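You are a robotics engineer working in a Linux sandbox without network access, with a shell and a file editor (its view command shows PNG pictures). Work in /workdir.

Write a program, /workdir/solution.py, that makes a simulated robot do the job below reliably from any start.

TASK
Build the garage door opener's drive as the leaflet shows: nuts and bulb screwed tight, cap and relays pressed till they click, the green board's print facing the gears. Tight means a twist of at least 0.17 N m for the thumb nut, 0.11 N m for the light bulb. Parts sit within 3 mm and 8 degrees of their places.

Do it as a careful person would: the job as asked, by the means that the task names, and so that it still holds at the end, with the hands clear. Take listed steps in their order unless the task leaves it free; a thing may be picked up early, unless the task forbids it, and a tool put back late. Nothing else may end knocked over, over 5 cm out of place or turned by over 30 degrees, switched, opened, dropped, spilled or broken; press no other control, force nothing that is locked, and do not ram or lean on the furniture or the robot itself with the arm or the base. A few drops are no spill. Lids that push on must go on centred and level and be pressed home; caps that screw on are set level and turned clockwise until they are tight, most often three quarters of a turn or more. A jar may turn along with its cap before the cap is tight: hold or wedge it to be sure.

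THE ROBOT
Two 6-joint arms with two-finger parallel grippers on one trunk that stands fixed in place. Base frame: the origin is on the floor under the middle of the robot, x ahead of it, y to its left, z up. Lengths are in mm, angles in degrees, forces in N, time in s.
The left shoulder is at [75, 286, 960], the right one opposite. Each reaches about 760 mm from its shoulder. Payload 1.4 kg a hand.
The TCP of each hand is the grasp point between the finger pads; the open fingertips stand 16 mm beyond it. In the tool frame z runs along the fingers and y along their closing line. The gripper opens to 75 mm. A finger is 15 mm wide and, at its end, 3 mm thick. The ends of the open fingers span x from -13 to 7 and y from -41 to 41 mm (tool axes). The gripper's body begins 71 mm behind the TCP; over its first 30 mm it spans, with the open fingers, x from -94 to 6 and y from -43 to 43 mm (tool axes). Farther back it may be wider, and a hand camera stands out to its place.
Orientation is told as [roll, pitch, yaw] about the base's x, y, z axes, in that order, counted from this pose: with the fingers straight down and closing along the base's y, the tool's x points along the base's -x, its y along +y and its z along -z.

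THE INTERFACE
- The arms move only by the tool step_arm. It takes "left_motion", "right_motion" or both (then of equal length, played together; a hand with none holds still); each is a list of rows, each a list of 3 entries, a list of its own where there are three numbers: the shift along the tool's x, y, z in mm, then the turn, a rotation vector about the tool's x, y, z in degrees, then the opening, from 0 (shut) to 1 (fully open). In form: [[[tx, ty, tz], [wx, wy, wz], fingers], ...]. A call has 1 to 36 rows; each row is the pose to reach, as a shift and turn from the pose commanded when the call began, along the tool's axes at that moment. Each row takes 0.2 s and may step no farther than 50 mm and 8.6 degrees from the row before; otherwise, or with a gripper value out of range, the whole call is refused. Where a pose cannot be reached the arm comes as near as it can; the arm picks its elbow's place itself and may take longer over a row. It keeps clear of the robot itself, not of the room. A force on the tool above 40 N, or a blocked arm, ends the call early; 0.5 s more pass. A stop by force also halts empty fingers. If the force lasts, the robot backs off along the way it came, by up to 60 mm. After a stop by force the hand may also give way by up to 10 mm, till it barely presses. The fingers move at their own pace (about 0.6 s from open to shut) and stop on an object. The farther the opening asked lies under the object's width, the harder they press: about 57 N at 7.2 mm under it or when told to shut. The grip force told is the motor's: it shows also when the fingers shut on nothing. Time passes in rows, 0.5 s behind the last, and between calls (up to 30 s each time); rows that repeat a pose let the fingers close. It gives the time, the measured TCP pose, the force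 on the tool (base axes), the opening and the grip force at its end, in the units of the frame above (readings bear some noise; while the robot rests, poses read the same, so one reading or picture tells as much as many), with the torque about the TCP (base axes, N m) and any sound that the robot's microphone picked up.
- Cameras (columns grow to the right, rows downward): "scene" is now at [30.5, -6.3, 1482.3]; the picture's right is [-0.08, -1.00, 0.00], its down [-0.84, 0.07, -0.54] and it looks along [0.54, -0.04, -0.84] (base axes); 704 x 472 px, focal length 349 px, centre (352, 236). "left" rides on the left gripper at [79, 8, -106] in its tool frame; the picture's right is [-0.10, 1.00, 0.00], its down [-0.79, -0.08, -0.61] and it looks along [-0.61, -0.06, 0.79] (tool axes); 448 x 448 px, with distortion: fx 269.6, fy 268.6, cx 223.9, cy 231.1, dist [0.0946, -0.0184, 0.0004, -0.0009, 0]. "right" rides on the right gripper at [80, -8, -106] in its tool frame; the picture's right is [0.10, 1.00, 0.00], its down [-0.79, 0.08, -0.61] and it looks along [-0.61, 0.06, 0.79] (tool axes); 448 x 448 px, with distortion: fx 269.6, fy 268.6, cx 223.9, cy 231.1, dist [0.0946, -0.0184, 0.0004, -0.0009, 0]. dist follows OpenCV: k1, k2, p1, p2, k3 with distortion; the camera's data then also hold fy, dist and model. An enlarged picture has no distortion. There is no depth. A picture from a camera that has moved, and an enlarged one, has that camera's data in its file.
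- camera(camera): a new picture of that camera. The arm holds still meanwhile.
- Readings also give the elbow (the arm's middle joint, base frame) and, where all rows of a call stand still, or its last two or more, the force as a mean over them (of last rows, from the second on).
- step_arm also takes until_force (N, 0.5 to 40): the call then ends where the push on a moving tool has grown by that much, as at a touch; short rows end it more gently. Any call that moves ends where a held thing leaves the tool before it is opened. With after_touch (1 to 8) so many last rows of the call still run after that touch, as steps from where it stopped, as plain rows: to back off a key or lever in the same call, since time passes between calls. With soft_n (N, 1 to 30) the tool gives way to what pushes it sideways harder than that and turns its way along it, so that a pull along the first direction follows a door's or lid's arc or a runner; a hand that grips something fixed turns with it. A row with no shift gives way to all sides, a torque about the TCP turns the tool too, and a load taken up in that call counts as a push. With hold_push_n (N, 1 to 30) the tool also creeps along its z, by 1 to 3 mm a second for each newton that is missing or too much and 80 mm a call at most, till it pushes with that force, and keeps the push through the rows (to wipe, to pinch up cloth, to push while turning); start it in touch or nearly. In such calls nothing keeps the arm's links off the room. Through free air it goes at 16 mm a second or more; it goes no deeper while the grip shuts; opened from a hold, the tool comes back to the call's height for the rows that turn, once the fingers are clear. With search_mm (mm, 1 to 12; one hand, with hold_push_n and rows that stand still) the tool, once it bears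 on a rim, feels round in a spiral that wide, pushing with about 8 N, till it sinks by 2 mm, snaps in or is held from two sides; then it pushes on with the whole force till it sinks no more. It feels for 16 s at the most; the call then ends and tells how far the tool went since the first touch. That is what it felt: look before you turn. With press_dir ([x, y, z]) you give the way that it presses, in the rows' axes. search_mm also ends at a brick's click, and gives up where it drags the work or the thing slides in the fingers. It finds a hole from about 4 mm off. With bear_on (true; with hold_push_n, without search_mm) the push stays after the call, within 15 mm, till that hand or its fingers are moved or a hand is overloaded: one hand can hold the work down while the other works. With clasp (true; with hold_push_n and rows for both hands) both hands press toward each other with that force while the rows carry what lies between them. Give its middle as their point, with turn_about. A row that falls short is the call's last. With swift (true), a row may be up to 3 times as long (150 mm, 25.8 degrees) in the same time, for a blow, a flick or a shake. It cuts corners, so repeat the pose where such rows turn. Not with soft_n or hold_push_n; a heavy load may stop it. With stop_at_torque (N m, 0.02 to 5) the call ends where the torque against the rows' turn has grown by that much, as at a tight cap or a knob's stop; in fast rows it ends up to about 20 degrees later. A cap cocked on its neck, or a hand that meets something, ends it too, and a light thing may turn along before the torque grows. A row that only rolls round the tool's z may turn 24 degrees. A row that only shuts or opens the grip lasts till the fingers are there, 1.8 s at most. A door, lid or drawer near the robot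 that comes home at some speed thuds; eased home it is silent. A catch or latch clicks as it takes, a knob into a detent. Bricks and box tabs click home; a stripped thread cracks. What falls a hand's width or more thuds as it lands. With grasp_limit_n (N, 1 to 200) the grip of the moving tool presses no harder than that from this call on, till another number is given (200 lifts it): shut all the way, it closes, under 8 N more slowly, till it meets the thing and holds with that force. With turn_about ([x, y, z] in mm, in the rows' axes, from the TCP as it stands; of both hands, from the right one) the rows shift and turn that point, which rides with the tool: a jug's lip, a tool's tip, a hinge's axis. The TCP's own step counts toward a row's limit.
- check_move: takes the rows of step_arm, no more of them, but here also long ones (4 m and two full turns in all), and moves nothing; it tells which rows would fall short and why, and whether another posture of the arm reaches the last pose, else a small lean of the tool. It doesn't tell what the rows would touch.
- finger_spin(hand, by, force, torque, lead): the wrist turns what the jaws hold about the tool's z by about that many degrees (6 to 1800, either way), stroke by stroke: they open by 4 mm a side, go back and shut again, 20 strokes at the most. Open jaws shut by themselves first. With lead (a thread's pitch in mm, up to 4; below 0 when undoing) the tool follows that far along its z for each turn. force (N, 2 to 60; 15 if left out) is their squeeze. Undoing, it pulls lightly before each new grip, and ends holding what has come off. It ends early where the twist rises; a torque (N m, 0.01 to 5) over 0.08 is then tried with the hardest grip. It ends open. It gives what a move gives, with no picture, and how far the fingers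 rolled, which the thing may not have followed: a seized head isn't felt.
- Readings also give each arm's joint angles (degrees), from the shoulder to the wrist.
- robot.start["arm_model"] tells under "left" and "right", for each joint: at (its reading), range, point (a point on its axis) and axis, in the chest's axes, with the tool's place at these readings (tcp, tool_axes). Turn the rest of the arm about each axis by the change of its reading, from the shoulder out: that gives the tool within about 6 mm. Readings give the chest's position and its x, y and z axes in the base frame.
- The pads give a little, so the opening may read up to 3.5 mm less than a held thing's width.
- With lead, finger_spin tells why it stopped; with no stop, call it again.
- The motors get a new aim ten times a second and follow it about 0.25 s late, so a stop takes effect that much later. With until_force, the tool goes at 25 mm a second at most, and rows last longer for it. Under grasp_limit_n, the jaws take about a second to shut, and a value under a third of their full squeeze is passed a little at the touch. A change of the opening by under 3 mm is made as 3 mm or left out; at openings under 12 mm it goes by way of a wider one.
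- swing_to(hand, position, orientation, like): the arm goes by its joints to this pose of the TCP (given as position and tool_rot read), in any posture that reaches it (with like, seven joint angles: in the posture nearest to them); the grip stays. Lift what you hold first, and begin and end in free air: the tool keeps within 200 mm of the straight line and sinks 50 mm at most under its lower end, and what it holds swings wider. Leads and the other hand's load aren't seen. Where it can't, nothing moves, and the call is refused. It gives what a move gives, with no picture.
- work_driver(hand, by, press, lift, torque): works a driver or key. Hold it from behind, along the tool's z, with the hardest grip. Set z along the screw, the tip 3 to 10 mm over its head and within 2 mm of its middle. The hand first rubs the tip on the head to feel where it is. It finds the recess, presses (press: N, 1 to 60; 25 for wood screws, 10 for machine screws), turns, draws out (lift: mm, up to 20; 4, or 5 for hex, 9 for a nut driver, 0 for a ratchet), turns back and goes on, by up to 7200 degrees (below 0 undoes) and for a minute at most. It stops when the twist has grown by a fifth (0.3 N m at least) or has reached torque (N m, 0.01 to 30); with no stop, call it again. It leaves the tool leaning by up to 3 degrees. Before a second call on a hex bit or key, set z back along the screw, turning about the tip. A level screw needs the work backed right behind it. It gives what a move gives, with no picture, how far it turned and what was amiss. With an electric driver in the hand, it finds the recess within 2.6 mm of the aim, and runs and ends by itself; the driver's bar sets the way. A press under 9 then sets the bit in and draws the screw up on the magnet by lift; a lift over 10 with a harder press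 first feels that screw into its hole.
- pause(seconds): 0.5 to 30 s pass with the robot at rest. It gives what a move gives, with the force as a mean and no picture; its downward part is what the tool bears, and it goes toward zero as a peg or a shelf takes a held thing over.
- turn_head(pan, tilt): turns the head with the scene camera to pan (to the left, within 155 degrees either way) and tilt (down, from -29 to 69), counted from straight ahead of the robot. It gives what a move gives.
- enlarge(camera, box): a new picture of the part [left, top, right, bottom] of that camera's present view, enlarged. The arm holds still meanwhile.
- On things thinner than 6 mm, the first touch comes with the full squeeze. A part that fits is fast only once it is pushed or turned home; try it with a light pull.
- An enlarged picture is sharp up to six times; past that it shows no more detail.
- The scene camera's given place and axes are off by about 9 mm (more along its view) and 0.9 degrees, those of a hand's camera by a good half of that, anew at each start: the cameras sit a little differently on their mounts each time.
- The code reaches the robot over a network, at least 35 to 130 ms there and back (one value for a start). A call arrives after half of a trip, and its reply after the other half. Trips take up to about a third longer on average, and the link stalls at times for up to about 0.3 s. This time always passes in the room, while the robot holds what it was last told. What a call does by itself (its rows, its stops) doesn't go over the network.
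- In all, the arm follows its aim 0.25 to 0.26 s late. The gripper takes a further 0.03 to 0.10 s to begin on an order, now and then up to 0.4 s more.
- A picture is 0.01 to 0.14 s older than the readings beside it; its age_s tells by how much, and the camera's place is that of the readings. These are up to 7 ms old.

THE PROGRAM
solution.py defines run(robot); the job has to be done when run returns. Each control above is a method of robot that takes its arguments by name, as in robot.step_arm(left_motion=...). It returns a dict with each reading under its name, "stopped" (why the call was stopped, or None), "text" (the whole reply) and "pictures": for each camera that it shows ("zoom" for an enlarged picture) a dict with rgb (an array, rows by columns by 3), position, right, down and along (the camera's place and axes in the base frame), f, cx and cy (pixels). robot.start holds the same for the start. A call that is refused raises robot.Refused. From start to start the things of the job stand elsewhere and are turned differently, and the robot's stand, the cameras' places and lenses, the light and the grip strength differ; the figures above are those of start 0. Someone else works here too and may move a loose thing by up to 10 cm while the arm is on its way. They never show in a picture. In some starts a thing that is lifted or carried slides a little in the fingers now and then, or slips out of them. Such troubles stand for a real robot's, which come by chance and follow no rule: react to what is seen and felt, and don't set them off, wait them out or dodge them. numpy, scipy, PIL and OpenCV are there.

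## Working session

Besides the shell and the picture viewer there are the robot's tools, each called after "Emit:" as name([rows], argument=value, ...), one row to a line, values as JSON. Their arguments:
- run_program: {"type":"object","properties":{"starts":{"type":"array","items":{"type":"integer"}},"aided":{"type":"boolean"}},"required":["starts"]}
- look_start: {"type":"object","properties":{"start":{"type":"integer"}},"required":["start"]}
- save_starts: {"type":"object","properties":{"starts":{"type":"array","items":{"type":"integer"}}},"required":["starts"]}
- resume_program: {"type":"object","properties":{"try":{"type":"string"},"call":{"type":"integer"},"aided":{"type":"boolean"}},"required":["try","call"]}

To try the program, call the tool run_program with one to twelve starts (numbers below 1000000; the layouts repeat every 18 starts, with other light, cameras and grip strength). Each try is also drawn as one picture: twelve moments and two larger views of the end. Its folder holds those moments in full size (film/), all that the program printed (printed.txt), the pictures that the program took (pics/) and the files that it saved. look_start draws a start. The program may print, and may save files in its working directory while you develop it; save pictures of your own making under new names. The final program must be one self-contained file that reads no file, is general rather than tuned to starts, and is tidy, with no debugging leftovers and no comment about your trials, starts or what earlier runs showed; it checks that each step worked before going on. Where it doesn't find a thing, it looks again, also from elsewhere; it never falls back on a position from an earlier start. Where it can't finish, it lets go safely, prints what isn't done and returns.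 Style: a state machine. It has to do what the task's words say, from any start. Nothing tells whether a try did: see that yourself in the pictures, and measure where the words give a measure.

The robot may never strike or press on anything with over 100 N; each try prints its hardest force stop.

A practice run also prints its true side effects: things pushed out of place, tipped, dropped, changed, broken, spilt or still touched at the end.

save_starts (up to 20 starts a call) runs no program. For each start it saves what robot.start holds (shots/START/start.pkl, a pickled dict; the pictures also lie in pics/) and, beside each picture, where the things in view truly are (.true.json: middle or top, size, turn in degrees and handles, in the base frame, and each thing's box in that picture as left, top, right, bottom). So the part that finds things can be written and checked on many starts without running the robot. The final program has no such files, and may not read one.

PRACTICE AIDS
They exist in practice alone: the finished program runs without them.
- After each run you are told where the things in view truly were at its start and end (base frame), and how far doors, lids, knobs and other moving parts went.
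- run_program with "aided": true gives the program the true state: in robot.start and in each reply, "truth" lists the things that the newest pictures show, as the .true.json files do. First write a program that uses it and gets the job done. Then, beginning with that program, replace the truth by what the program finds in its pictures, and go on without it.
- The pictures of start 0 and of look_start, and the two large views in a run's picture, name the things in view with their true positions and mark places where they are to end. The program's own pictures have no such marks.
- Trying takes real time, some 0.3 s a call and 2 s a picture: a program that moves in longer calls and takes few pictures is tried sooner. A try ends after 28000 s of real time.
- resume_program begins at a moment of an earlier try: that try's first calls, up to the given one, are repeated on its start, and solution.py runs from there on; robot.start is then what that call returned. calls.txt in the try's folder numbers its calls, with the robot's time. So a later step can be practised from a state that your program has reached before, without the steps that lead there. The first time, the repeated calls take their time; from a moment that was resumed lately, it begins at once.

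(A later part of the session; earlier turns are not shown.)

```bash
cd /workdir; cat src/d_things.py src/e_arm.py
```

```text
# ---------------------------------------------------------------------------------------------
# The kit. Parts have their origin in the middle of their underside; the chassis has it on the
# bench, with x toward the motor and y toward the board
# ---------------------------------------------------------------------------------------------
FLOOR = 6.8
BOSS, STUB, CUP, SOCKET = (-45.0, -4.9), (-45.1, -51.8), (26.1, -52.1), (-99.1, 60.5)
STUDS, RELAY_SOCKETS = [(-89.2, -4.8), (-1.0, -4.9)], [(72.15, -52.3), (106.15, -52.3)]
GUIDES = [(-54.2, 72.3), (4.3, 72.3)]
TRAY_TOP = 12.0


def chassis_shape():
    shape = Shape(2.5).box((-125, -85, 0), (125, 85, FLOOR), 0)
    for side in (-1, 1):
        shape.path([(-122, 85 * side, FLOOR), (122, 85 * side, FLOOR)], 0.5)
        shape.box((124 * side - 1, -85, 0), (124 * side + 1, 85, 13.6), 0)
        shape.path([(125 * side, -85, 13.6), (125 * side, 85, 13.6)], 0.4)
    shape.path([(-113.4, -75, 7), (-63.2, -75, 7), (-63.2, -48.9, 7), (-113.4, -48.9, 7)], 0.7, closed=True)
    motor = [(31.9, 30.7, 0.6), (31.9, 44.2, 0), (36, 44.2, 0.6), (36, 96.6, 0.6), (31.9, 96.6, 0), (31.9, 110.1, 0.6)]
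    shape.lathe(motor, (0, 34.9, 46.3), EX).box((44.7, 10.4, FLOOR), (96, 54.2, 20), 0.4)
    shape.spacing = 1.5
    shape.lathe([(4.4, -24, 0), (4.4, 30.7, 0)], (0, 34.9, 46.3), EX).tube((-64, 34.9, 46.3), 38, 9.5, 0, EX)
    shape.box((-75.9, 27.9, FLOOR), (-69.3, 41, 54.6), 0.7)
    for at, outer, inner, top in ((BOSS, 14.86, 9.96, 24.2), (CUP, 20.8, 18, 25.8), (SOCKET, 17, 13.4, 35.15)):
        shape.lathe([(outer, FLOOR, 1), (outer, top, 1)], (*at, 0), bore=inner).ring((*at, top), inner)
    for at in STUDS:
        shape.lathe([(3.9, FLOOR, 1), (3.9, 95.8, 0), (2.9, 97, 1)], (*at, 0))
    shape.lathe([(6.9, FLOOR, 1), (6.9, 39.5, 1), (3.85, 39.5, 0), (3.85, 62.7, 0), (2.8, 63.9, 1)], (*STUB, 0))
    for x, y in RELAY_SOCKETS:
        shape.box((x - 13.66, y - 16.6, FLOOR), (x + 13.66, y + 16.6, 14.2), 0.7)
        for side in (-1, 1):
            shape.box((x + 12.08 * side - 1.58, y - 13.5, 12), (x + 12.08 * side + 1.58, y + 13.5, 21.6), 0)
            shape.box((x - 10.5, y + 15.05 * side - 1.55, 12), (x + 10.5, y + 15.05 * side + 1.55, 21.6), 0)
            shape.path([(x + 13.66 * side, y - 13.5, 21.6), (x + 13.66 * side, y + 13.5, 21.6)])
            shape.path([(x - 10.5, y + 16.6 * side, 21.6), (x + 10.5, y + 16.6 * side, 21.6)])
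    for x, y in GUIDES:
        shape.box((x - 4.1, y - 4.1, FLOOR), (x + 4.1, y + 4.1, 32.6), 0.6)
    return shape


def tray_shape(side, slab=True, holders=True):
    """A tray's slab with the blocks that parts rest on, its holders, or both."""
    shape = Shape(4)
    if slab:
        shape.box((-110, -120, 0), (110, 120, TRAY_TOP), 0.6)
        for x in (-62, -18) if side == 'left' else ():
            shape.box((x - 5, -18, TRAY_TOP), (x + 5, 18, 21), 0)
    shape.spacing = 2
    if holders and side == 'left':
        shape.lathe([(13, TRAY_TOP, 0.5), (13, 29, 0.5)], (-72, 84, 0), bore=6.5)
        for x in (0.5, 72.5):
            shape.lathe([(4.6, TRAY_TOP, 0), (4.6, 21.3, 1)], (x, -84.5, 0))
    elif holders:
        shape.lathe([(20.7, TRAY_TOP, 0.5), (20.7, 27.8, 1)], (78.4, 84.6, 0), bore=14)
        for x, y in itertools.product((-27.2, 27.2), (79.9, 88.6)):
            shape.box((x - 4.6, y - 2.4, TRAY_TOP), (x + 4.6, y + 2.4, 36), 0.3)
    return shape


CHASSIS = chassis_shape()
LEAFLET = Shape(6).box((-214, 0, 0), (214, 3, 303), 0).path(
    [(-214, 0, 0), (214, 0, 0), (214, 0, 303), (-214, 0, 303)], closed=True)
LEAFLET_LEAN = turns(0, -31)
GRIP_POINT = np.array([-0.5, 0.0, 9.0])


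def tilts(*rings):
    """Orientations with the axis tilted: each ring gives a tilt and in how many directions."""
    return [rot(level(360 * k / count) * tilt) for tilt, count in rings for k in range(count)]


def yawed(step, span, *faces):
    return [turns(2, yaw) @ face for yaw in np.arange(0, span, step) for face in faces or [np.eye(3)]]


EITHER_END = tilts((0, 1), (180, 1))
LEANING = tilts((24, 8), (44, 12), (70, 12), (110, 12), (150, 10))


class Kind:
    """A kind of part. It may rest on a flat surface or lean on something. A grip is its azimuth, the width
    there, its point or height on the axis, and a cost. The part fits its place after any turn by spin, and its
    edges repeat after a turn by pitch."""

    def __init__(self, name, colour, count, shape, grips, rests=EITHER_END, leans=LEANING, spin=15, pitch=0,
                 reversible=False, squeeze=200):
        self.name, self.colour, self.count, self.shape, self.grips = name, colour, count, shape, grips
        self.rests, self.leans, self.pitch, self.reversible, self.squeeze = rests, leans, pitch, reversible, squeeze
        self.round = spin < 90
        self.spins = pose(turns(2, np.arange(0, 360, spin)))
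        skin = np.concatenate(list(shape.hulls()))
        self.height, self.width = skin[:, 2].max(), 2 * norm(skin[:, :2]).max()
        self.middle = EZ * self.height / 2
        self.flip = pose(turns(0, 180), 2 * self.middle)
        self.skin = shape.edges[::max(1, len(shape.edges) // 120), :3]

    def at(self, R, middle):
        """The pose with this orientation and this middle."""
        return pose(R, middle - R @ self.middle)

    def right_way_up(self, X):
        return X @ self.flip if self.reversible and X[2, 2] < 0 else X

    def sightings(self, poses, view, stiffness, reach, others):
        """Like search, also trying the teeth at other turns."""
        reaches = (10, 7, 5, 3) if view.steady else (16, 11, 7, 5, 3)
        matches = search(self.shape, poses, view, stiffness, reach, others, best=4, reaches=reaches)
        if self.pitch:
            poses = [match.X @ pose(turns(2, self.pitch * k / 4)) for match in matches[:2] for k in range(4)]
            matches += search(self.shape, poses, view, stiffness, 4, others, reaches=reaches[-4:])
        return sorted(matches, key=lambda match: -match.score)


def turned_part(profile, bore=0.0, mouths=(), spacing=1.2):
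    shape = Shape(spacing).lathe(profile, bore=bore)
    for radius, height in mouths:
        shape.ring(height * EZ, radius)
    return shape


def gear_shape(count, root, tip, rim, hub, height, bore):
    hub = turned_part([(hub, rim, 0.6), (hub, height, 1)], bore, [(bore + 0.1, 0), (bore + 0.1, height)])
    return hub.teeth(count, root, tip, rim, bore)


def plate_shape():
    shape = Shape(1.5).box((-59, -16, 0), (59, 16, 5))
    for (x, radius), z in itertools.product(((-44.1, 4.7), (0, 10), (44.1, 4.7)), (0, 5)):
        shape.ring((x, 0, z), radius)
    return shape


def board_shape():
    shape = Shape(1.5).box((-30, -0.8, 0), (30, 0.8, 56))
    return shape.box((6.9, -7.1, 8.2), (21.3, -0.8, 21.2), 0.6).box((-20, -3.5, 9.2), (-0.6, -0.8, 19.5), 0.4)


def bulb_shape():
    globe = [(22 * np.cos(a * DEG), 52 + 22 * np.sin(a * DEG), 0) for a in range(-30, 91, 15)]
    return turned_part([(9, 0, 0.7), (11.8, 3, 0), (11.8, 21.4, 0.7), (12.65, 22.4, 0), (15.55, 32, 0)] + globe, spacing=1.5)


BUSHING = Kind(
    'bushing', 'orange', 2,
    turned_part([(9.4, 0, 1), (9.4, 12.3, 0.6), (13, 12.3, 1), (13, 17, 1)], 6.5, [(7.4, 0), (7.4, 17)]),
    [(0, 26, 16, 0), (0, 26, 18.5, 1), (0, 18.8, 2, 1), (0, 18.8, -0.5, 2)], EITHER_END + tilts((74, 18)))
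SHAFT = Kind(
    'shaft', 'light', 1,
    turned_part([(4.25, 0, 1), (5.75, 1.5, 0), (5.75, 21.3, 0.6), (8.8, 21.3, 1), (8.8, 26.3, 1), (5.75, 26.3, 0.6),
                 (5.75, 102.5, 0.6), (4.25, 104, 1)], spacing=1.5),
    [(0, 11.5, 80, 0), (0, 11.5, 94, 0.5), (0, 11.5, 48, 1)], tilts((0, 1), (92, 36)), tilts((6, 4), (82, 24)))
DRIVE_GEAR = Kind(
    'drive gear', 'light', 1, gear_shape(32, 26.1, 29, 14, 12.5, 28, 6.35),
    [(0, 25, 26.5, 0), (0, 25, 28.5, 1), (0, 58, 3, 4)], leans=tilts((19, 12), (90, 12), (145, 12)), pitch=11.25)
LIMIT_GEAR = Kind(
    'limit gear', 'orange', 1, gear_shape(18, 14.1, 17, 10, 8.3, 22, 4.35),
    [(0, 16.6, 22.5, 0), (0, 34, 11, 3), (0, 34, 1, 4)], pitch=20)
SPROCKET = Kind(
    'sprocket', 'dark', 1, gear_shape(8, 14.1, 20, 4.5, 10.8, 16, 6.4), [(0, 21.6, 17, 0), (0, 40, -1, 6)], pitch=45)
SPACER = Kind(
    'spacer', 'dark', 2, turned_part([(8.1, 0, 1), (8.1, 70, 1)], 4.6, [(4.6, 0), (4.6, 70)], 1.5),
    [(0, 16.2, 60, 0), (0, 16.2, 45, 1), (0, 16.2, 20, 2)], tilts((0, 1), (90, 30)), tilts((78, 24)), reversible=True)
PLATE = Kind(
    'plate', 'blue', 1, plate_shape(), [(0, 32, 5, 0), (0, 32, 7, 1), (0, 32, (-42, 0, 5), 8), (0, 32, (42, 0, 5), 8)], yawed(7.5, 180), yawed(15, 360, turns(1, 7)),
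    spin=180, reversible=True)
NUT = Kind(
    'thumb nut', 'light', 2,
    turned_part([(7.9, 0, 1), (7.9, 3.9, 0.6), (12.2, 3.9, 0.7), (12.2, 14, 1)], 4.45, [(5, 0), (4.45, 14)]),
    [(0, 24.4, 12.5, 0), (0, 24.4, 16, 1.5), (0, 24.4, 3, 1.5)], EITHER_END + tilts((90, 18)))
CAP = Kind(
    'cap', 'red', 1, turned_part([(10, 0, 1), (10, 13.5, 0.8)], mouths=[(7.1, 0)]),
    [(0, 20, 13, 0), (0, 20, 15.5, 1.5), (0, 20, 1, 0.5), (0, 20, -2, 2)], EITHER_END + tilts((90, 18)))
BOARD = Kind(
    'board', 'green', 1, board_shape(), 
    [(azimuth, 60, height, cost) for azimuth in (90, 270) for height, cost in ((47, 0), (36, 1), (15, 3))]
    + [(azimuth, 1.6, (x, 0, 50), 2 + abs(x) / 10) for azimuth in (0, 180) for x in (-18, 0, 18)],
    yawed(12, 360), yawed(20, 360, turns(0, -90)), spin=360)
CAPACITOR = Kind(
    'capacitor', 'light', 1,
    turned_part([(17, 0, 1), (17, 58.3, 0.7), (16, 58.3, 0), (16, 59.6, 1)], spacing=1.5).tube((0, 0, 59.6), 9.4, 0.1, widest=8),
    [(0, 34, 48, 0), (0, 34, 32, 0.5), (0, 34, 16, 1)], tilts((0, 1), (90, 30)), tilts((20, 8), (74, 20), (106, 20)))
RELAY = Kind(
    'relay', 'yellow', 2, Shape().box((-9.9, -12.7, 0), (9.9, 12.7, 29.6)),
    [(azimuth, width, height, cost) for azimuth, width in ((0, 26), (90, 20))
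     for height, cost in ((23, 0), (28, 1), (7, 0.5), (2, 1.5))],
    yawed(15, 180, turns(1, 90), turns(0, 90), np.eye(3)),
    yawed(20, 360, turns(1, 66), turns(0, 25) @ turns(1, 90)), spin=180)
BULB = Kind(
    'bulb', 'light', 1, bulb_shape(), [(0, 44, 52, 0), (0, 23.6, 11, 2)], tilts((0, 1), (79, 30)),
    tilts((10, 5), (66, 16), (92, 16)), squeeze=25)
KINDS = [PLATE, BOARD, RELAY, CAP, LIMIT_GEAR, BUSHING, DRIVE_GEAR, BULB, CAPACITOR, SPACER, SPROCKET, SHAFT, NUT]


class Step:
    """A part and its seat in the chassis. It is guided from entry mm over the seat on."""

    def __init__(self, name, kind, at, height, entry, click=False, twist=0.0):
        self.name, self.kind, self.seat = name, kind, pose(at=(*at, height))
        self.entry, self.click, self.twist = entry, click, twist


STEPS = [
    Step('lower bushing', BUSHING, BOSS, 11.9, 12.3),
    Step('shaft', SHAFT, BOSS, 7.6, 21.3),
    Step('limit gear', LIMIT_GEAR, STUB, 39.5, 24.4),
    Step('drive gear', DRIVE_GEAR, BOSS, 33.9, 77.7),
    Step('first spacer', SPACER, STUDS[0], FLOOR, 90.2),
    Step('second spacer', SPACER, STUDS[1], FLOOR, 90.2),
    Step('plate', PLATE, BOSS, 76.8, 34.8),
    Step('upper bushing', BUSHING, BOSS, 69.5, 42.1),
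    Step('first thumb nut', NUT, STUDS[0], 81.8, 15.2, twist=0.17),
    Step('second thumb nut', NUT, STUDS[1], 81.8, 15.2, twist=0.17),
    Step('sprocket', SPROCKET, BOSS, 86.5, 25.1),
    Step('cap', CAP, BOSS, 102.5, 9.1, click=True),
    Step('board', BOARD, np.mean(GUIDES, 0), FLOOR, 25.8),
    Step('capacitor', CAPACITOR, CUP, FLOOR, 19.0),
    Step('first relay', RELAY, RELAY_SOCKETS[0], 14.2, 7.4, click=True),
    Step('second relay', RELAY, RELAY_SOCKETS[1], 14.2, 7.4, click=True),
    Step('bulb', BULB, SOCKET, 15.0, 20.2, twist=0.11),
]


# ---------------------------------------------------------------------------------------------
# The hand, in the tool's axes
# ---------------------------------------------------------------------------------------------
FULLY_OPEN = 75.0
FINGER = np.array([  # z, the back edge's x, and how far the inner and outer face lie beyond the pad
    (16, -4, 0.5, 2.5), (14.5, -6.3, 0.15, 2.75), (-13, -30.2, 1.1, 7.8), (-45, -56, 3, 21.3), (-65, -72, 3, 27.5)])
FINGER_FRONT = 6.5


def finger_section(z):
    return [np.interp(-z, -FINGER[:, 0], column) for column in FINGER[:, 1:].T]


def finger_outline():
    """Edges of the open fingers as the hand's camera sees them."""
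    shape = Shape(1.0)
    for side in (-1, 1):
        def corners(*points):
            return [(x, side * (FULLY_OPEN / 2 + y), z) for x, y, z in points]
        shape.path(corners(*[(FINGER_FRONT, outer, z) for z, _, _, outer in FINGER[1:]]))
        shape.path(corners((-6.3, 0.15, 14.5), (-36.75, 1.4, -20.5)))
        shape.path(corners((5, 0.75, 16), (-4, 0.55, 16)), 3)
        shape.path(corners((FINGER_FRONT, 0.3, 0), (FINGER_FRONT, 3.05, -45)), 0.3)
    return shape


def finger_solids(gap):
    """What hides things from the hand's camera."""
    shape = Shape().box((-100, -70, -100), (8, 70, -60), 0)
    levels = [16.5, 9, 0, -12, -26, -42, -60]
    for side, (far, near) in itertools.product((-1, 1), zip(levels, levels[1:])):
        back, _, outer = finger_section(near)
        low, high = sorted([side * (gap / 2 + 0.6), side * (gap / 2 + outer + 1)])
        shape.box((back - 0.5, low, near), (FINGER_FRONT + 0.5, high, far), 0)
    return shape


def hand_spheres(gap):
    """Spheres that cover fingers, gripper, camera and wrist: rows of x, y, z and radius."""
    rows = [(x, y, -88, 22) for x in (-76, -44, -12) for y in (-40, 0, 40)]
    rows += [(-44, 0, -130, 45), (-44, 0, -180, 45), (-44, 0, -240, 52), (84, 0, -112, 26), (45, 0, -125, 18)]
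    for side, z in itertools.product((-1, 1), (14.5, 10, 4.5, -2, -10, -20, -33, -48, -63)):
        back, inner, outer = finger_section(z)
        radius = max(1.5, (outer - inner) / 2)
        count = int(np.clip((FINGER_FRONT - back) / (2.2 * radius), 3, 5))
        for x in np.linspace(back + 0.8 * radius, FINGER_FRONT - 0.8 * radius, count):
            rows.append((x, side * (gap / 2 + inner + radius), z, radius))
    return np.array(rows)
# ---------------------------------------------------------------------------------------------
# Arms: geometry, what the pictures teach about the hand's true place, and soft, sticky joints
# ---------------------------------------------------------------------------------------------
JOINTS = [0, 1, 3, 4, 5, 6]                                   # of the seven readings
STRAIGHT = np.array([0, 0, 0, 0, 90, 0])
STIFFNESS = np.array([80.0, 80, 80, 18, 14, 8]) * DEG         # N m for each degree
FRICTION = np.array([0.25, 0.72, 0.25, 0.25, 0.2, 0.25])      # degrees by which a moving joint trails


class Linkage:
    """Where an arm's joint readings put its tool, and the other way round. Works on arrays."""

    def __init__(self, start, side):
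        model = start['arm_model'][side]
        chest = pose(np.array(start['chest axes']).T, start['chest position'])
        self.mirror = np.where([1, 0, 0, 0, 1, 1], -np.sign(model['axis'][0][2]), 1)
        point, q = apply(chest, model['point']), self.angles(model['at'])
        self.limits = np.sort([self.angles(ends) for ends in np.transpose(model['range'])], 0)
        self.base = np.r_[point[0, :2], point[1, 2]]
        self.shoulder = norm(point[1] - self.base)
        self.upper, self.fore = norm(point[3] - point[1]), norm(point[4] - point[3])
        self.kink = q[1] + q[2] - angle(point[4] - point[3], EZ)
        self.wrist = (point[5] - point[4]) @ turns(2, -q[0]) @ turns(1, q[1:4].sum()) @ EZ
        self.tcp = apply(inv(self.hub(q)), apply(chest, model['tcp']))

    def angles(self, readings):
        """The six joint angles, counted the same way round on both arms."""
        return (np.array(readings)[JOINTS] - STRAIGHT) * self.mirror + STRAIGHT

    def joint_places(self, q):
        """The shoulder, the elbow and the two wrist joints."""
        pitch = np.cumsum(q[..., 1:4], -1) - (0, self.kink, 0)
        links = np.array([self.upper, self.fore, self.wrist])
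        zero = np.zeros_like(q[..., :1])
        out = self.shoulder + np.cumsum(np.concatenate([zero, links * np.sin(pitch * DEG)], -1), -1)
        up = np.cumsum(np.concatenate([zero, links * np.cos(pitch * DEG)], -1), -1)
        return self.base + np.stack([out * np.cos(q[..., :1] * DEG), -out * np.sin(q[..., :1] * DEG), up], -1)

    def hub(self, q):
        R = turns(2, -q[..., 0]) @ turns(1, q[..., 1:4].sum(-1) - 180) @ turns(0, q[..., 4] - 90)
        return pose(R @ turns(2, q[..., 5]) @ FINGERS_DOWN, self.joint_places(q)[..., 3, :])

    def forward(self, q):
        return self.hub(q) @ pose(at=self.tcp)

    def inverse(self, T):
        """The joint angles for tool poses; out of reach, the elbow's angle is not a number."""
        hub = (T @ pose(at=-self.tcp))[..., :3, 3] - self.base
        bearing = heading(hub)
        M = turns(2, -bearing) @ T[..., :3, :3] @ FINGERS_DOWN
        pitch = 180 + np.arctan2(M[..., 0, 2], M[..., 2, 2]) / DEG
        out = norm(hub[..., :2]) - self.shoulder - self.wrist * np.sin(pitch * DEG)
        up = hub[..., 2] - self.wrist * np.cos(pitch * DEG)
        cosine = (out ** 2 + up ** 2 - self.upper ** 2 - self.fore ** 2) / (2 * self.upper * self.fore)
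        bend = np.arccos(np.where(abs(cosine) <= 1, cosine, np.nan))
        lift = np.arctan2(out, up) - np.arctan2(self.fore * np.sin(bend), self.upper + self.fore * cosine)
        lift, elbow = lift / DEG, bend / DEG + self.kink
        return np.stack([-bearing, lift, elbow, pitch - lift - elbow, 90 - np.arcsin(M[..., 1, 2].clip(-1, 1)) / DEG,
                         np.arctan2(M[..., 1, 0], M[..., 1, 1]) / DEG], -1)

    def slack(self, q):
        """How many degrees a posture is from a joint's end, a straight elbow or a folded wrist."""
        low, high = self.limits + [(0, 0, self.kink + 12, 0, 10, 0), (0, 0, -8, 0, -10, 0)]
        return np.nan_to_num(np.minimum(q - low, high - q).min(-1), nan=-99)

    def jacobian(self, q):
        """The tool's nudge for a degree of each joint, in columns."""
        return difference(self.forward(q + 0.01 * np.eye(6)), self.forward(q)).T / 0.01


class Calibration:
    """Where the fingers truly are: joint offsets, a shift of the base and a nudge of the tool, fitted to
    sightings, and what is left over near the newest one."""
    DOUBT = np.r_[1.5, 1.5, 1.5, 3, 3, 3, 12, 12, 12, 4, 4, 4, 1, 1, 1]
    NOISE = spread(1.2, 0.3)

    def __init__(self, linkage):
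        self.linkage = linkage
        self.errors = np.zeros(15)
        self.sightings = []
        self.near, self.rest = np.zeros(6), np.zeros(6)

    def modelled(self, q, errors):
        return shifted(self.linkage.forward(q + errors[:6]), errors[6:9]) @ pose(rot(errors[12:]), errors[9:12])

    def leftover(self, q):
        return self.rest * np.exp(-0.5 * (norm(q - self.near)[..., None] / 30) ** 2)

    def tool(self, q):
        return self.modelled(q + self.leftover(q), self.errors)

    def modelled_joints(self, T):
        T = shifted(T, -self.errors[6:9]) @ inv(pose(rot(self.errors[12:]), self.errors[9:12]))
        return self.linkage.inverse(T) - self.errors[:6]

    def joints(self, T):
        q = self.modelled_joints(T)
        return q - self.leftover(q)

    def learn(self, q, T, information):
        """Takes in that the tool was seen at T while the joints read q."""
        weight = information - information @ np.linalg.solve(information + self.NOISE, information)
        self.sightings = [s for s in self.sightings if norm(s[0] - q) > 8][-60:] + [(q, T, weight)]
        Q, seen, W = map(np.array, zip(*self.sightings))
        for _ in range(3):
            here = self.modelled(Q, self.errors)
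            miss = difference(seen, here)
            J = np.stack([difference(self.modelled(Q, self.errors + d), here) for d in 0.01 * np.eye(15)], -1) / 0.01
            trust = 1 / (1 + np.einsum('ni,nij,nj->n', miss, W, miss) / 30)
            JW = np.swapaxes(J, 1, 2) @ W * (trust / trust.max())[:, None, None]
            self.errors += np.linalg.solve((JW @ J).sum(0) + np.diag(self.DOUBT ** -2),
                                           (JW @ miss[..., None]).sum(0)[:, 0] - self.errors / self.DOUBT ** 2)
        here = self.modelled(q, self.errors)
        local = np.linalg.solve(information + self.NOISE, information @ difference(T, here))
        self.near, self.rest = q, np.nan_to_num(self.modelled_joints(nudged(here, local)) - q)
```

```bash
cd /workdir; cat src/f_world.py src/g_hand.py
```

```text
# ---------------------------------------------------------------------------------------------
# The bench as the scene camera shows it
# ---------------------------------------------------------------------------------------------
GREYS = ('light', 'dark')
AROUND = np.array([level(bearing) for bearing in range(0, 360, 45)])


class Trouble(Exception):
    """A step did not work out as it should."""


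class Thing:
    def __init__(self, shape, X, kind=None):
        self.shape, self.X, self.kind = shape, X, kind
        skin = np.concatenate(list(shape.hulls()))
        self.bounds = np.array([skin.min(0) - 3, skin.max(0) + 3])

    @property
    def middle(self):
        return apply(self.X, self.bounds.mean(0))

    def distance(self, points, beyond):
        """The points' distances, worked out exactly only where they may be under beyond."""
        local = apply(inv(self.X), points)
        found = np.maximum(self.bounds[0] - local, local - self.bounds[1]).max(1)
        near = np.flatnonzero(found < beyond)
        for batch in np.array_split(near, len(near) // 4000 + 1):
            found[batch] = self.shape.distance(local[batch])
        return found


def levelled(X, z):
    """A pose set upright on the level z."""
    return pose(turns(2, heading(X[:3, 0])), (X[0, 3], X[1, 3], z))


def zoom_box(uv, size):
    """The box of a picture's shape and within it that holds these pixels."""
    width = np.clip((np.ptp(uv, axis=0) / size).max(), 1 / 6, 1) * size
    low = np.clip((uv.min(0) + uv.max(0) - width) / 2, 0, size - width)
    return [int(round(value)) for value in np.r_[low, low + width]]


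class World:
    HEAD_POSES = [(0, 57), (8, 52), (-8, 62)]
    ZONES = dict(left=((290, -20), (740, 620)), right=((290, -620), (770, 30)))

    def __init__(self, robot):
        self.robot = robot
        self.table = 740.0
        self.chassis = self.leaflet = self.camera = self.wood = None
        self.correction = np.eye(4)
        self.trays, self.holders, self.loose, self.placed = [], [], [], {}

    def fixtures(self):
        return [thing for thing in (self.chassis, self.leaflet, *self.trays, *self.holders, *self.placed.values()) if thing]

    def things(self, skip=None):
        return [thing for thing in self.fixtures() + self.loose if thing is not skip]

    def seat(self, step):
        return self.chassis.X @ step.seat

    def in_the_way(self, view, point, skip=None):
        """The things that may hide what is around a point, as shapes with poses."""
        ray = unit(point - view.T[:3, 3])
        line = point - np.outer(np.arange(0, 200, 20), ray)
        return [(thing.shape, thing.X) for thing in self.things(skip)
                if thing not in self.trays and thing.distance(line, 0).min() < 60]

    def clearance(self, poses, spheres, skip=None, enough=20):
        """For each pose, how far the spheres that ride on it stay from everything."""
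        points = apply(poses, spheres[:, :3]).reshape(-1, 3)
        radii = np.tile(spheres[:, 3], len(poses))
        found = points[:, 2] - self.table
        for thing in self.things(skip):
            found = np.minimum(found, thing.distance(points, radii + enough))
        return (found - radii).reshape(len(poses), len(spheres)).min(1)

    # The scene camera

    def turn_head(self, pan, tilt):
        self.robot.turn_head(pan=pan, tilt=tilt)
        self.camera = View(self.robot.camera(camera='scene')['pictures']['scene'])
        self.correction = np.eye(4)

    def look(self, points):
        """An enlarged picture that holds these points."""
        uv = self.camera.project(apply(inv(self.correction), points))
        box = zoom_box(uv, np.array(self.camera.free.shape[::-1]))
        view = View(self.robot.enlarge(camera='scene', box=box)['pictures']['zoom'])
        view.T = self.correction @ view.T
        return view

    def look_at(self, point, radius):
        return self.look(point + radius * np.r_[np.eye(3), -np.eye(3)])

    def look_over(self, low, high):
        return self.look(np.array(list(itertools.product(*zip(low, high), (self.table, self.table + 90)))))

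    # The fixtures

    def find_chassis(self, overview):
        grey = overview.colours(self.wood)
        ground = overview.on_level(np.dstack(np.indices(overview.free.shape)[::-1]), self.table + 20)
        grey = (grey['light'] | grey['dark']) & (abs(ground[..., 0] - 490) < 170) & (abs(ground[..., 1]) < 380)
        for _, uv in peaks(grey, 200 * overview.scale(np.array([500, 0, self.table])), 3):
            at = overview.on_level(uv, self.table + 20) - 20 * EZ
            view = self.look_at(at + 20 * EZ, 165)
            poses = [pose(R, at) for R in turns(2, np.arange(0, 360, 8))]
            match = search(CHASSIS, poses, view, spread(25, (2, 2, 6)), 60 * view.scale(at))[0]
            if match.score > 0.4:
                return self.refit_chassis(match.X)
        return None

    def refit_chassis(self, X):
        view = self.look(apply(X, list(itertools.product((-135, 135), (-95, 95), (0, 80)))))
        others = [(thing.shape, thing.X) for thing in self.placed.values()]
        match = search(CHASSIS, [X], view, spread(15, 3), 12, others)[0]
        match = fit(CHASSIS, match.X, [view], match.X, spread(15, 3), (5, 3, 3), others)
        return match.X if match.score > 0.55 else None

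    def level_on(self, X):
        """Sets the camera's pose right, given that the chassis, seen at X, stands level."""
        self.table = X[2, 3]
        self.chassis = Thing(CHASSIS, levelled(X, self.table))
        self.correction = self.chassis.X @ inv(X) @ self.correction

    def find_leaflet(self):
        view = self.look(np.array([(680, -380, self.table), (680, 380, self.table), (950, 0, self.table + 290)]))
        poses = [pose(turns(2, yaw) @ LEAFLET_LEAN, (700, y, self.table)) for yaw in (-94, -88, -82) for y in (-90, 0, 90)]
        stiffness = spread((40, 40, 3), (3, 3, 5))
        match = polished(LEAFLET, search(LEAFLET, poses, view, stiffness, 70)[0], view, stiffness, 10 * AROUND)
        self.leaflet = Thing(LEAFLET, match.X) if match.score > 0.4 else None

    def find_tray(self, side, view):
        whole = tray_shape(side)
        low, high = self.ZONES[side]
        poses = [pose(turns(2, yaw), (500, y, self.table))
                 for yaw in np.arange(-99, -80, 3) for y in np.linspace(low[1] + 190, high[1] - 190, 3)]
        others, stiffness = [(CHASSIS, self.chassis.X)], spread((20, 20, 0.5), (0.05, 0.05, 3))
        match = search(whole, poses, view, stiffness, 90, others)[0]
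        view = self.look(apply(match.X, list(itertools.product((-125, 125), (-135, 135), (0, 30)))))
        match = search(whole, [match.X], view, stiffness, 15, others)[0]
        match = polished(whole, match, view, stiffness, 6 * AROUND, others)
        match = fit(whole, match.X, [view], match.X, spread((5, 5, 2), (0.1, 0.1, 1)), (3, 3), others)
        if match.score > 0.3:
            X = levelled(match.X, match.X[2, 3])
            self.trays.append(Thing(tray_shape(side, holders=False), X))
            self.holders.append(Thing(tray_shape(side, slab=False), X))
        return match.score > 0.3

    def find_fixtures(self):
        overview = self.look_over((330, -480), (700, 480))
        self.wood = np.median(overview.tones()[..., :2], (0, 1))
        X = self.find_chassis(overview)
        if X is None:
            return False
        self.level_on(X)
        self.find_leaflet()
        self.trays, self.holders = [], []
        return all([self.find_tray(side, self.look_over(*zone)) for side, zone in self.ZONES.items()])

    # The loose parts

    def rested(self, kind, X, eye):
        """The pose slid along the line of sight until the part rests on something."""
        ray = unit(apply(X, kind.middle) - eye)
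        slides = np.outer(np.arange(-60, 90, 0.75), ray)
        points = (apply(X, kind.skin) + slides[:, None]).reshape(-1, 3)
        gap = points[:, 2] - self.table
        for thing in self.trays + [self.chassis]:
            gap = np.minimum(gap, thing.distance(points, 1))
        return shifted(X, slides[np.argmax(gap.reshape(len(slides), -1).min(1) < 0)])

    def covered(self, view, skip=None):
        """Where the picture shows the chassis, the leaflet or a known part."""
        return sum(view.silhouette(thing.shape, thing.X, 2) for thing in self.things(skip)
                   if thing not in self.trays + self.holders) > 0

    @staticmethod
    def judge(kind, match, view, colour, covered):
        """How well a fit agrees with the picture's edges and colours."""
        inside = view.silhouette(kind.shape, match.X)
        rim = cv2.dilate(inside, np.ones((9, 9), np.uint8)) > cv2.dilate(inside, np.ones((3, 3), np.uint8))
        inside, colour = inside > 0, colour if kind.colour not in GREYS else colour & ~covered
        if not (inside.any() and rim.any()):
            return 0.0
        return match.score + 0.5 * (min(colour[inside].mean(), 0.8) - colour[rim].mean()) - 0.2 * covered[inside].mean()

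    def identify(self, kind, view, middle, skip=None):
        """The best pose for a part of this kind that shows near a point, and its merit."""
        others, eye, covered = self.in_the_way(view, middle, skip), view.T[:3, 3], self.covered(view, skip)
        colour = view.colours(self.wood)[kind.colour]
        reach = (8 + 0.4 * max(kind.height, kind.width)) * view.scale(middle)
        found = []
        for orientations, tilt, bonus in ((kind.rests, 0.1, 0.05), (kind.leans, 8, 0)):
            poses = [self.rested(kind, kind.at(R, middle), eye) for R in orientations]
            for match in kind.sightings(poses, view, spread(6, (tilt, tilt, 10)), reach, others):
                found.append((self.judge(kind, match, view, colour, covered) + bonus, match.X))
        merit, X = max(found, key=lambda entry: entry[0])
        return merit, self.rested(kind, kind.right_way_up(X), eye)

    def unexplained(self, view, zone):
        """Masks of the colours within a zone, without whatever is far larger than a part."""
        masks = view.colours(self.wood)
        ground = view.on_level(np.dstack(np.indices(view.free.shape)[::-1]), self.table + 20)[..., :2]
        inside = np.all((ground > zone[0]) & (ground < np.add(zone[1], (60, 0))), 2)
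        size = int(70 * view.scale(self.chassis.middle))
        disc = [cv2.getStructuringElement(cv2.MORPH_ELLIPSE, (size + more, size + more)) for more in (0, size // 6)]
        large = cv2.morphologyEx(np.uint8(masks['light'] | masks['dark'] | masks['blue']), cv2.MORPH_CLOSE, np.ones((3, 3)))
        inside &= cv2.dilate(cv2.erode(large, disc[0]), disc[1]) == 0
        return {colour: mask & inside for colour, mask in masks.items()}

    def seeds(self, kind, views, masks):
        """Points where a part of this kind may be: by its colour, and tall ones by their edges too."""
        by_colour, by_edges = [], []
        for view, mask, (low, high) in zip(views, masks, self.ZONES.values()):
            covered = self.covered(view)
            fresh = mask[kind.colour] & ~covered
            scale = view.scale(self.chassis.middle)
            size = np.sqrt(kind.width * max(kind.height, kind.width / 3)) * scale
            height = self.table + TRAY_TOP + min(kind.height, kind.width) / 2
            by_colour += [(density, view.on_level(uv, height)) for density, uv in peaks(fresh, size, 6)]
            if kind.height > 60:
                grid = itertools.product(*(np.arange(a + 45, b, 90) for a, b in zip(low, high)))
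                for score, X in roughly(kind.shape, [pose(at=(*at, self.table)) for at in grid], view, 50 * scale):
                    middle = apply(X, kind.middle)
                    if covered[view.silhouette(kind.shape, X) > 0].mean() < 0.7:
                        by_edges.append((score, middle))
        by_colour, by_edges = ([point for _, point in sorted(seeds, key=lambda seed: -seed[0])] for seeds in (by_colour, by_edges))
        return by_colour[:2] + by_edges[:2] + by_colour[2:6] + by_edges[2:4]

    def find_parts(self, wanted):
        """Looks the bench over for the loose parts; wanted tells how many of each kind are missing."""
        views = [self.look_over(*zone) for zone in self.ZONES.values()]
        masks = [self.unexplained(view, zone) for view, zone in zip(views, self.ZONES.values())]
        close = []
        for kind in KINDS:
            for _ in range(wanted.get(kind, 0)):
                found = []
                for point in self.seeds(kind, views, masks):
                    view = next((v for v in close if v.shows(v.project(point[None]), 65 * v.scale(point))[0]), None)
                    if view is None:
                        view = self.look_at(point, 60)
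                        close.append(view)
                    found.append(self.identify(kind, view, point))
                    if found[-1][0] > 0.9:
                        break
                merit, X = max(found, key=lambda entry: entry[0], default=(0, None))
                if merit < .85: print('   ', kind.name, np.array([f[0] for f in found]))
                if merit > 0.6:
                    self.loose.append(Thing(kind.shape, X, kind))
# ---------------------------------------------------------------------------------------------
# A hand: it moves by joint aims that make up for friction, and pushes by aiming past its place
# ---------------------------------------------------------------------------------------------
class Hand:
    ROW_SHIFT, ROW_TURN, ROWS = 46.0, 8.0, 36

    def __init__(self, robot, side):
        self.robot, self.side = robot, side
        self.linkage = Linkage(robot.start, side)
        self.calibration = Calibration(self.linkage)
        self.opening, self.squeeze = 1.0, 200
        self.sag = np.zeros(6)
        self.sounds, self.held = '', None
        self.note(robot.start)
        self.aim = None
        self.lens = robot.start['pictures'][side]
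        self.mount = inv(self.read_pose) @ View(self.lens).T
        outward = 1 if side == 'left' else -1
        self.home = pose(aim(40 * outward, 0), (190, 510 * outward, 960))

    def note(self, reply):
        self.reply = reply
        self.read_pose = pose(from_rpy(reply[self.side + '_tool_rot']), reply[self.side + '_position'])
        q = self.linkage.angles(reply[self.side + '_joint angles'])
        miss = difference(self.read_pose, self.linkage.forward(q))
        self.q = q + np.clip(np.linalg.lstsq(self.linkage.jacobian(q), miss, rcond=1e-4)[0], -0.5, 0.5)
        self.gap = reply[self.side + '_finger_gap']
        self.sounds += ' '.join(line for line in reply['text'].splitlines() if 'sound' in line or 'heard' in line)

    @property
    def tool(self):
        return self.calibration.tool(self.q)

    def joints(self, T):
        return self.calibration.joints(T)

    # Moving

    def swing(self, T):
        """Goes by the robot's own means to a pose as the joints read it, which makes the aim known."""
        self.note(self.robot.swing_to(hand=self.side, position=T[:3, 3].tolist(),
                                      orientation=[float(a) for a in to_rpy(T[:3, :3])]))
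        self.aim = self.linkage.inverse(T)

    def play(self, aims, **options):
        """Sends joint aims as rows, with more rows between them where a step would be too long."""
        if self.aim is None:
            self.swing(self.read_pose)
        aims = np.r_[[self.aim], aims]
        poses = self.linkage.forward(aims)
        steps = difference(poses[1:], poses[:-1])
        parts = np.ceil(np.maximum(norm(steps[:, :3]) / self.ROW_SHIFT, norm(steps[:, 3:]) / self.ROW_TURN) + 1e-6)
        aims = np.concatenate([np.linspace(a, b, int(n) + 1)[1:] for a, b, n in zip(aims, aims[1:], parts)])
        for batch in np.array_split(aims, (len(aims) - 1) // self.ROWS + 1):
            relative = inv(self.linkage.forward(self.aim)) @ self.linkage.forward(batch)
            rows = [[T[:3, 3].tolist(), rotvec(T).tolist(), self.opening] for T in relative]
            self.note(self.robot.step_arm(**{self.side + '_motion': rows}, **options))
            self.aim = batch[-1]
            if self.reply['stopped']:
                self.aim = None
                raise Trouble(f'the {self.side} arm was stopped: {self.reply["stopped"]}')

    def trail(self, path):
        """The aims that drag the sticky joints along a path of joint angles."""
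        lead = np.zeros(6) if self.aim is None else np.clip(self.aim - self.q - self.sag, -FRICTION, FRICTION)
        aims = []
        for q, step in zip(path, np.diff(np.r_[[self.q], path], axis=0)):
            lead = np.clip(lead + 4 * step, -FRICTION, FRICTION)
            aims.append(q + lead + self.sag)
        return np.array(aims)

    def paced(self, path, pace):
        """One posture for each row along a path, starting and ending gently; pace is mm a row at most."""
        path = np.r_[[self.q], path]
        poses = self.linkage.forward(path)
        steps = difference(poses[1:], poses[:-1])
        way = np.r_[0, np.cumsum(np.maximum(norm(steps[:, :3]), norm(steps[:, 3:]) * 5.5) + 1e-6)]
        speed = np.ones(int(way[-1] / pace) + 4)
        speed = np.minimum(speed, np.minimum(np.arange(len(speed)) + 1, np.arange(len(speed), 0, -1) * 0.7 - 0.4) / 3)
        done = np.cumsum(speed) / speed.sum() * way[-1]
        return np.stack([np.interp(done, way, column) for column in path.T], -1)

    def follow(self, path, pace=38):
        if not np.isfinite(path).all():
            raise Trouble(f'the {self.side} arm cannot reach that far')
        self.play(self.trail(self.paced(path, pace)))

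    def line(self, T, start=None):
        """The postures along the straight way to a pose."""
        start = self.tool if start is None else start
        return self.joints(np.array([nudged(start, t * difference(T, start)) for t in np.linspace(0, 1, 9)[1:]]))

    def glide(self, T, pace=20):
        """Goes straight to a pose in free air, and learns from where it comes to rest."""
        path = self.line(T)
        self.follow(path, pace)
        self.sag = np.clip(self.sag + 0.3 * (path[-1] - self.q), -1, 1)

    def settle(self, T, within=0.9):
        """Corrects the joints that have stuck short of a pose."""
        goal = self.joints(T)
        if norm(difference(T, self.tool)[:3]) > within and np.isfinite(goal).all():
            miss = goal - self.q
            pulling = np.sign(miss) == np.sign(self.aim - self.q - self.sag)
            aims = np.where(pulling, self.aim + miss, goal + self.sag + np.sign(miss) * FRICTION)
            self.play([np.where(abs(miss) > 0.1, aims, self.aim)])

    def pushing(self, q, point, force, torque=(0, 0, 0)):
        """How far the aim must lie past the posture q to exert a force at a point, and a torque."""
        J = self.linkage.jacobian(q)
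        torque = np.add(torque, cross(point - self.calibration.tool(q)[:3, 3], force) / 1000)
        return (J[:3].T @ np.asarray(force, float) / 1000 / DEG + J[3:].T @ torque) / STIFFNESS

    # The fingers

    def set_gap(self, gap, **options):
        self.opening = float(np.clip(gap / FULLY_OPEN, 0, 1))
        self.note(self.robot.step_arm(**{self.side + '_motion': [[[0, 0, 0], [0, 0, 0], self.opening]]}, **options))

    def grip(self, squeeze):
        options = {} if squeeze == self.squeeze else dict(grasp_limit_n=squeeze)
        self.squeeze = squeeze
        self.set_gap(0, **options)

    def spheres(self):
        return hand_spheres(self.gap)

    # The camera

    def look(self, point=None, radius=0.0):
        """A picture of all the camera sees, or of so much around a point. The fingers are masked."""
        size = np.array(self.lens['rgb'].shape[1::-1])
        box = [0, 0, *map(int, size)]
        if point is not None:
            local = apply(inv(self.tool @ self.mount), point + radius * np.r_[np.eye(3), -np.eye(3)])
            uv = local[:, :2] / np.maximum(local[:, 2:], 20)
            square = np.minimum(np.sum(uv ** 2, 1, keepdims=True), 1.5)
            k1, k2 = self.lens['dist'][:2] if 'dist' in self.lens else (0, 0)
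            box = zoom_box(uv * (1 + k1 * square + k2 * square ** 2) * self.lens['f'] + (self.lens['cx'], self.lens['cy']), size)
        view = View(self.robot.enlarge(camera=self.side, box=box)['pictures']['zoom'], steady=False)
        view.T = self.tool @ self.mount
        return view

    def in_the_way(self):
        return [(finger_solids(self.gap), self.tool)]

    def find_fingers(self):
        """Learns how the camera sits on the hand, from the open fingers' outline."""
        view = self.look()
        match = search(finger_outline(), [self.tool], view, spread(6, 0.5), 55, reaches=(20, 14, 10, 7, 5, 3))[0]
        print(self.side, 'fingers', round(match.score, 2), difference(inv(match.X) @ view.T, self.mount))
        if match.score > 0.65:
            self.mount = inv(match.X) @ view.T
        return match.score > 0.65

    def sight(self, kind, X, others, shift=3.0, turn=4.0, alternatives=(), view=None):
        """Fits a part that is about at X, or else in one of the alternative poses."""
        middle = apply(X, kind.middle)
        view = view or self.look(middle, np.hypot(kind.width, kind.height) / 2 + 1.5 * shift)
        view.T = self.tool @ self.mount
        others, reach = others + self.in_the_way(), 2.5 * shift * view.scale(middle)
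        stiffness = recentred(spread(shift, turn), X[:3, 3] - middle)
        match = kind.sightings([X], view, stiffness, reach, others)[0]
        for poses, tilt, bonus in alternatives:
            rival = kind.sightings(poses, view, spread(shift, (tilt, tilt, 10)), reach, others)[0]
            match = rival if rival.score + bonus > match.score else match
        debug_sight(self, kind, view, match, X)
        return match

    def take_bearings(self, world, doubt=4.0):
        """Learns from the chassis where the hand truly is; tells how far off it was, or None."""
        view, chassis = self.look(), world.chassis.X
        others = self.in_the_way() + [(thing.shape, thing.X) for thing in [*world.placed.values(), *world.loose]]
        others += [(self.held.shape, self.tool @ self.held.X)] if self.held else []
        match = search(CHASSIS, [chassis], view, spread(doubt, doubt / 4), 3 * doubt, others, turning=True)[0]
        match = fit(CHASSIS, match.X, [view], match.X, spread(doubt, doubt / 4), (5, 3, 3), others)
        before = self.tool
        seen = chassis @ inv(match.X) @ before
        debug_bearings(self, view, match, difference(seen, before))
        if match.score < 0.45 or match.count < 100:
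            return None
        self.calibration.learn(self.q, seen, recentred(match.information, before[:3, 3] - match.X[:3, 3]))
        return norm(difference(seen, before)[:3])
```

```bash
cd /workdir; cat src/h_plan.py
```

```text
# ---------------------------------------------------------------------------------------------
# Planning: which hand takes a part how, whether it must change hands, and the ways between
# ---------------------------------------------------------------------------------------------
NEVER = 1e3
HOVER = 65.0          # over a part before it is taken
ABOVE_ENTRY = 22.0    # over the place where a part enters its seat
SHORT_OF_SEAT = (0.0, 2.0, 4.0)


def slack_cost(slack):
    return np.where(slack < 2.5, NEVER, np.maximum(0, 16 - slack) ** 2 / 40)


def clearance_cost(clearance):
    return np.where(clearance < 1.0, NEVER, np.maximum(0, 8 - clearance) ** 2 / 8)


def load_spheres(kind, X):
    """Small spheres on the skin of a part whose pose in the hand is X."""
    points = apply(X, kind.skin[::3])
    return np.c_[points, np.ones(len(points))]


class Grips:
    """All the ways to hold a kind of part. G holds the tool's poses in the part's frame, by family and spin."""

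    def __init__(self, kind):
        families, skews = [], [(0, 0), (0, -16), (0, 16)] + ([] if kind.round else [(-16, 0), (16, 0)])
        for azimuth, width, at, cost in kind.grips:
            globe = kind is BULB and width > 40
            for (twist, tilt), lean in itertools.product([(0, t) for t in range(-45, 46, 15)] if globe else skews, range(-170, 181, 10)):
                R = turns(2, azimuth + twist) @ turns(0, tilt) @ aim(0, lean)
                G = pose(R, at * EZ if np.isscalar(at) else at) @ pose(at=-GRIP_POINT)
                askew = bool(twist or tilt) and not globe
                spheres = hand_spheres(width + 3 + 6 * askew)
                if (kind.shape.distance(apply(G, spheres[:, :3])) - spheres[:, 3]).min() > 0.2:
                    families.append((G, width + 4 * askew, cost + 10 * askew + abs(tilt) / 15, lean, not (twist or tilt)))
        G, self.width, self.cost, self.lean, self.square = map(np.array, zip(*families))
        self.G = kind.spins @ G[:, None]


grips_of = functools.lru_cache(None)(Grips)


def pose_costs(world, hand, poses, spheres, lifts, skip=None):
    """What it costs to bring the tool down to each pose from so much higher up."""
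    flat = poses.reshape(-1, 4, 4)
    cost = np.zeros(len(flat))
    for lift in (0, max(lifts)):
        live = cost < NEVER
        cost[live] = np.maximum(cost[live], slack_cost(hand.linkage.slack(hand.joints(shifted(flat[live], lift * EZ)))))
    clearance = np.full(len(flat), 99.0)
    for lift in lifts:
        live = (cost < NEVER) & (clearance > 0)
        if live.any():
            clearance[live] = np.minimum(clearance[live], world.clearance(shifted(flat[live], lift * EZ), spheres, skip, 8))
    return (cost + clearance_cost(clearance)).reshape(poses.shape[:-2])


def seating(world, hand, step, G, width):
    """For tool poses in the part's frame: the cost of seating the part so, and how short it is let go."""
    poses, spheres = world.seat(step) @ G, hand_spheres(width + 6)
    lifts = (0, step.entry / 2, step.entry + ABOVE_ENTRY)
    costs = [pose_costs(world, hand, shifted(poses, short * EZ), spheres, lifts) + 1.2 * short
             for short in (SHORT_OF_SEAT[:1] if step.click else SHORT_OF_SEAT)]
    lean = np.arccos(np.clip(-G[..., 2, 2], -1, 1)) / DEG
    return np.min(costs, 0) + (lean / 35) ** 2 + (G[..., 2, 0] > 0.1), np.take(SHORT_OF_SEAT, np.argmin(costs, 0))


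def family_costs(world, hand, step):
    """For each family of grips, the least cost of seating the part with it."""
    grips = grips_of(step.kind)
    costs = np.full(len(grips.G), NEVER)
    for width in set(grips.width):
        some = (grips.width == width) & (abs(grips.lean) <= 80) & grips.square
        if some.any():
            costs[some] = seating(world, hand, step, grips.G[some], width)[0].min(1)
    return costs + grips.cost


MEETINGS = np.array([pose(aim(bearing, lean, roll), (x, y, 990)) @ pose(at=-GRIP_POINT)
                     for x, y in ((400, 0), (470, 0), (380, 90), (380, -90))
                     for bearing in range(-120, 121, 20) for lean in range(-10, 111, 20) for roll in range(-60, 61, 20)])
Handover = collections.namedtuple('Handover', 'cost giving G width')


def plan_handover(kind, giver, taker, held, width, worth):
    """Where the giver, whose pose in the part's frame is held, offers the part, and how the taker grips it.
    The worth of each family of grips is what it costs the taker to go on with it."""
    grips, best = grips_of(kind), Handover(NEVER, None, None, None)
    meetings = MEETINGS[giver.linkage.slack(giver.joints(MEETINGS)) > 8]
    giving = slack_cost(np.minimum(*(giver.linkage.slack(giver.joints(meetings @ pose(at=-back * EZ))) for back in (0, 50))))
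    mine = hand_spheres(width + 3)
    mine[:, :3] = apply(held, mine[:, :3])
    options = []
    for family in np.argsort(worth)[:40]:
        if worth[family] < NEVER:
            theirs = hand_spheres(grips.width[family] + 7)
            points = apply(grips.G[family], theirs[:, :3]).reshape(-1, 3)
            gaps = (scipy.spatial.distance.cdist(points, mine[:, :3]) - mine[:, 3]).min(1).reshape(-1, len(theirs))
            costs = clearance_cost((gaps - theirs[:, 3]).min(1)) + worth[family]
            options += [(cost, family, G) for cost, G in zip(costs, grips.G[family]) if cost < NEVER]
    for cost, family, G in sorted(options, key=lambda option: option[0])[:60]:
        if cost > best.cost:
            break
        taking = meetings @ inv(held) @ G
        slack = taker.linkage.slack(taker.joints(taking))
        live = slack > 3
        slack[live] = np.minimum(slack[live], taker.linkage.slack(taker.joints(taking[live] @ pose(at=-HOVER * EZ))))
        costs = cost + giving + slack_cost(slack - 3) + taking[:, 2, 2] + (meetings[:, 2, 2] + 1)
        if costs.min() < best.cost:
            best = Handover(costs.min(), meetings[np.argmin(costs)], G, grips.width[family])
    return best


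class Plan:
    """What each hand can do toward one step."""

    def __init__(self, world, hands, step):
        self.world, self.hands, self.step, self.grips = world, hands, step, grips_of(step.kind)
        self.seating = {hand: family_costs(world, hand, step) for hand in hands}
        self.passing = 30 + self.grips.cost + (180 - abs(self.grips.lean)) / 30 + apply(self.grips.G[:, 0], GRIP_POINT[None])[:, 0, 2] / 20

    def other(self, hand):
        return self.hands[self.hands[0] is hand]

    def handover(self, giver, held, width):
        taker = self.other(giver)
        direct = plan_handover(self.step.kind, giver, taker, held, width, self.seating[taker])
        if direct.cost < 25 or self.seating[giver].min() >= NEVER:
            return direct
        return min(direct, plan_handover(self.step.kind, giver, taker, held, width, self.passing), key=lambda h: h.cost)

    def pick_costs(self, hand, thing):
        """By family and spin, the cost of taking the part and the gap to open the fingers to."""
        costs, gaps = np.full(self.grips.G.shape[:2], NEVER), np.zeros(self.grips.G.shape[:2])
        for width, (room, cost) in itertools.product(set(self.grips.width), ((14, 0), (8, 1.5))):
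            some, gap = self.grips.width == width, min(max(width + room, 16), FULLY_OPEN)
            poses = thing.X @ self.grips.G[some]
            found = pose_costs(self.world, hand, poses, hand_spheres(gap), (0, 25, HOVER), thing) + cost
            found += (np.arccos(np.clip(-poses[..., 2, 2], -1, 1)) / DEG / 45) ** 2
            gaps[some] = np.where(found < costs[some], gap, gaps[some])
            costs[some] = np.minimum(found, costs[some])
        return costs, gaps

    def pick(self, thing, hands, near=None):
        """The best way to take a part: cost, hand, pose in the part's frame, width and gap. If a tool pose
        is given, grips that lie near it are preferred."""
        options = []
        for hand in hands:
            costs, gaps = self.pick_costs(hand, thing)
            if near is not None:
                costs = costs + norm(difference(thing.X @ self.grips.G, near)[..., 3:]) / 15
            for family, spin in enumerate(np.argmin(costs, 1)):
                if costs[family, spin] < NEVER:
                    options.append(Pick(costs[family, spin], hand, family, self.grips.G[family, spin],
                                        self.grips.width[family], gaps[family, spin]))
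        direct = [option._replace(cost=option.cost + self.seating[option.hand][option.family]) for option in options]
        best = min(direct, key=lambda option: option.cost, default=Pick(NEVER, *[None] * 5))
        for option in sorted(options, key=lambda option: option.cost + self.passing[option.family])[:10]:
            cost = option.cost + self.grips.cost[option.family] + 12
            if cost < best.cost:
                cost += self.handover(option.hand, option.G, option.width).cost
                best = min(best, option._replace(cost=cost), key=lambda option: option.cost)
        return best


Pick = collections.namedtuple('Pick', 'cost hand family G width gap')


def route(world, hand, T, bystander=None):
    """Postures that take the hand, and what it holds, to a pose without coming near anything."""
    spheres = np.r_[hand.spheres(), load_spheres(hand.held.kind, hand.held.X)] if hand.held else hand.spheres()
    start, goal = hand.tool, hand.joints(T)
    if not np.isfinite(goal).all():
        raise Trouble(f'the {hand.side} arm cannot reach that far')

    def room(path):
        poses = hand.calibration.tool(path)
        found = world.clearance(poses, spheres, enough=30).min()
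        if bystander:
            theirs = bystander.spheres()
            gaps = scipy.spatial.distance.cdist(apply(poses, spheres[:, :3]).reshape(-1, 3), apply(bystander.tool, theirs[:, :3]))
            found = min(found, ((gaps - theirs[:, 3]).min(1) - np.tile(spheres[:, 3], len(poses))).min())
        return found

    def raised(end, rise):
        inward = unit((hand.linkage.base - end[:3, 3]) * (1, 1, 0))
        poses = shifted(end, max(0, min(rise, world.table + 110 + rise - end[2, 3])) * EZ + np.outer(np.arange(0, 200, 20), inward))
        return poses[np.argmax(hand.linkage.slack(hand.joints(poses)) > 2)]

    wanted, best = min(25, room(np.array([hand.q, goal])) - 2), (-NEVER, None)
    for first, last in sorted(itertools.product((0, 40, 90, 150), repeat=2), key=sum):
        up, down = hand.line(raised(start, first)), hand.line(T, raised(T, last))
        path = np.r_[up, np.linspace(up[-1], hand.joints(raised(T, last)), 24), down]
        if np.isfinite(path).all():
            best = max(best, (room(path), path), key=lambda entry: entry[0])
            if best[0] >= wanted:
                break
    if best[0] < min(wanted, 4):
        raise Trouble(f'the {hand.side} hand finds no free way')
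    return best[1]
```

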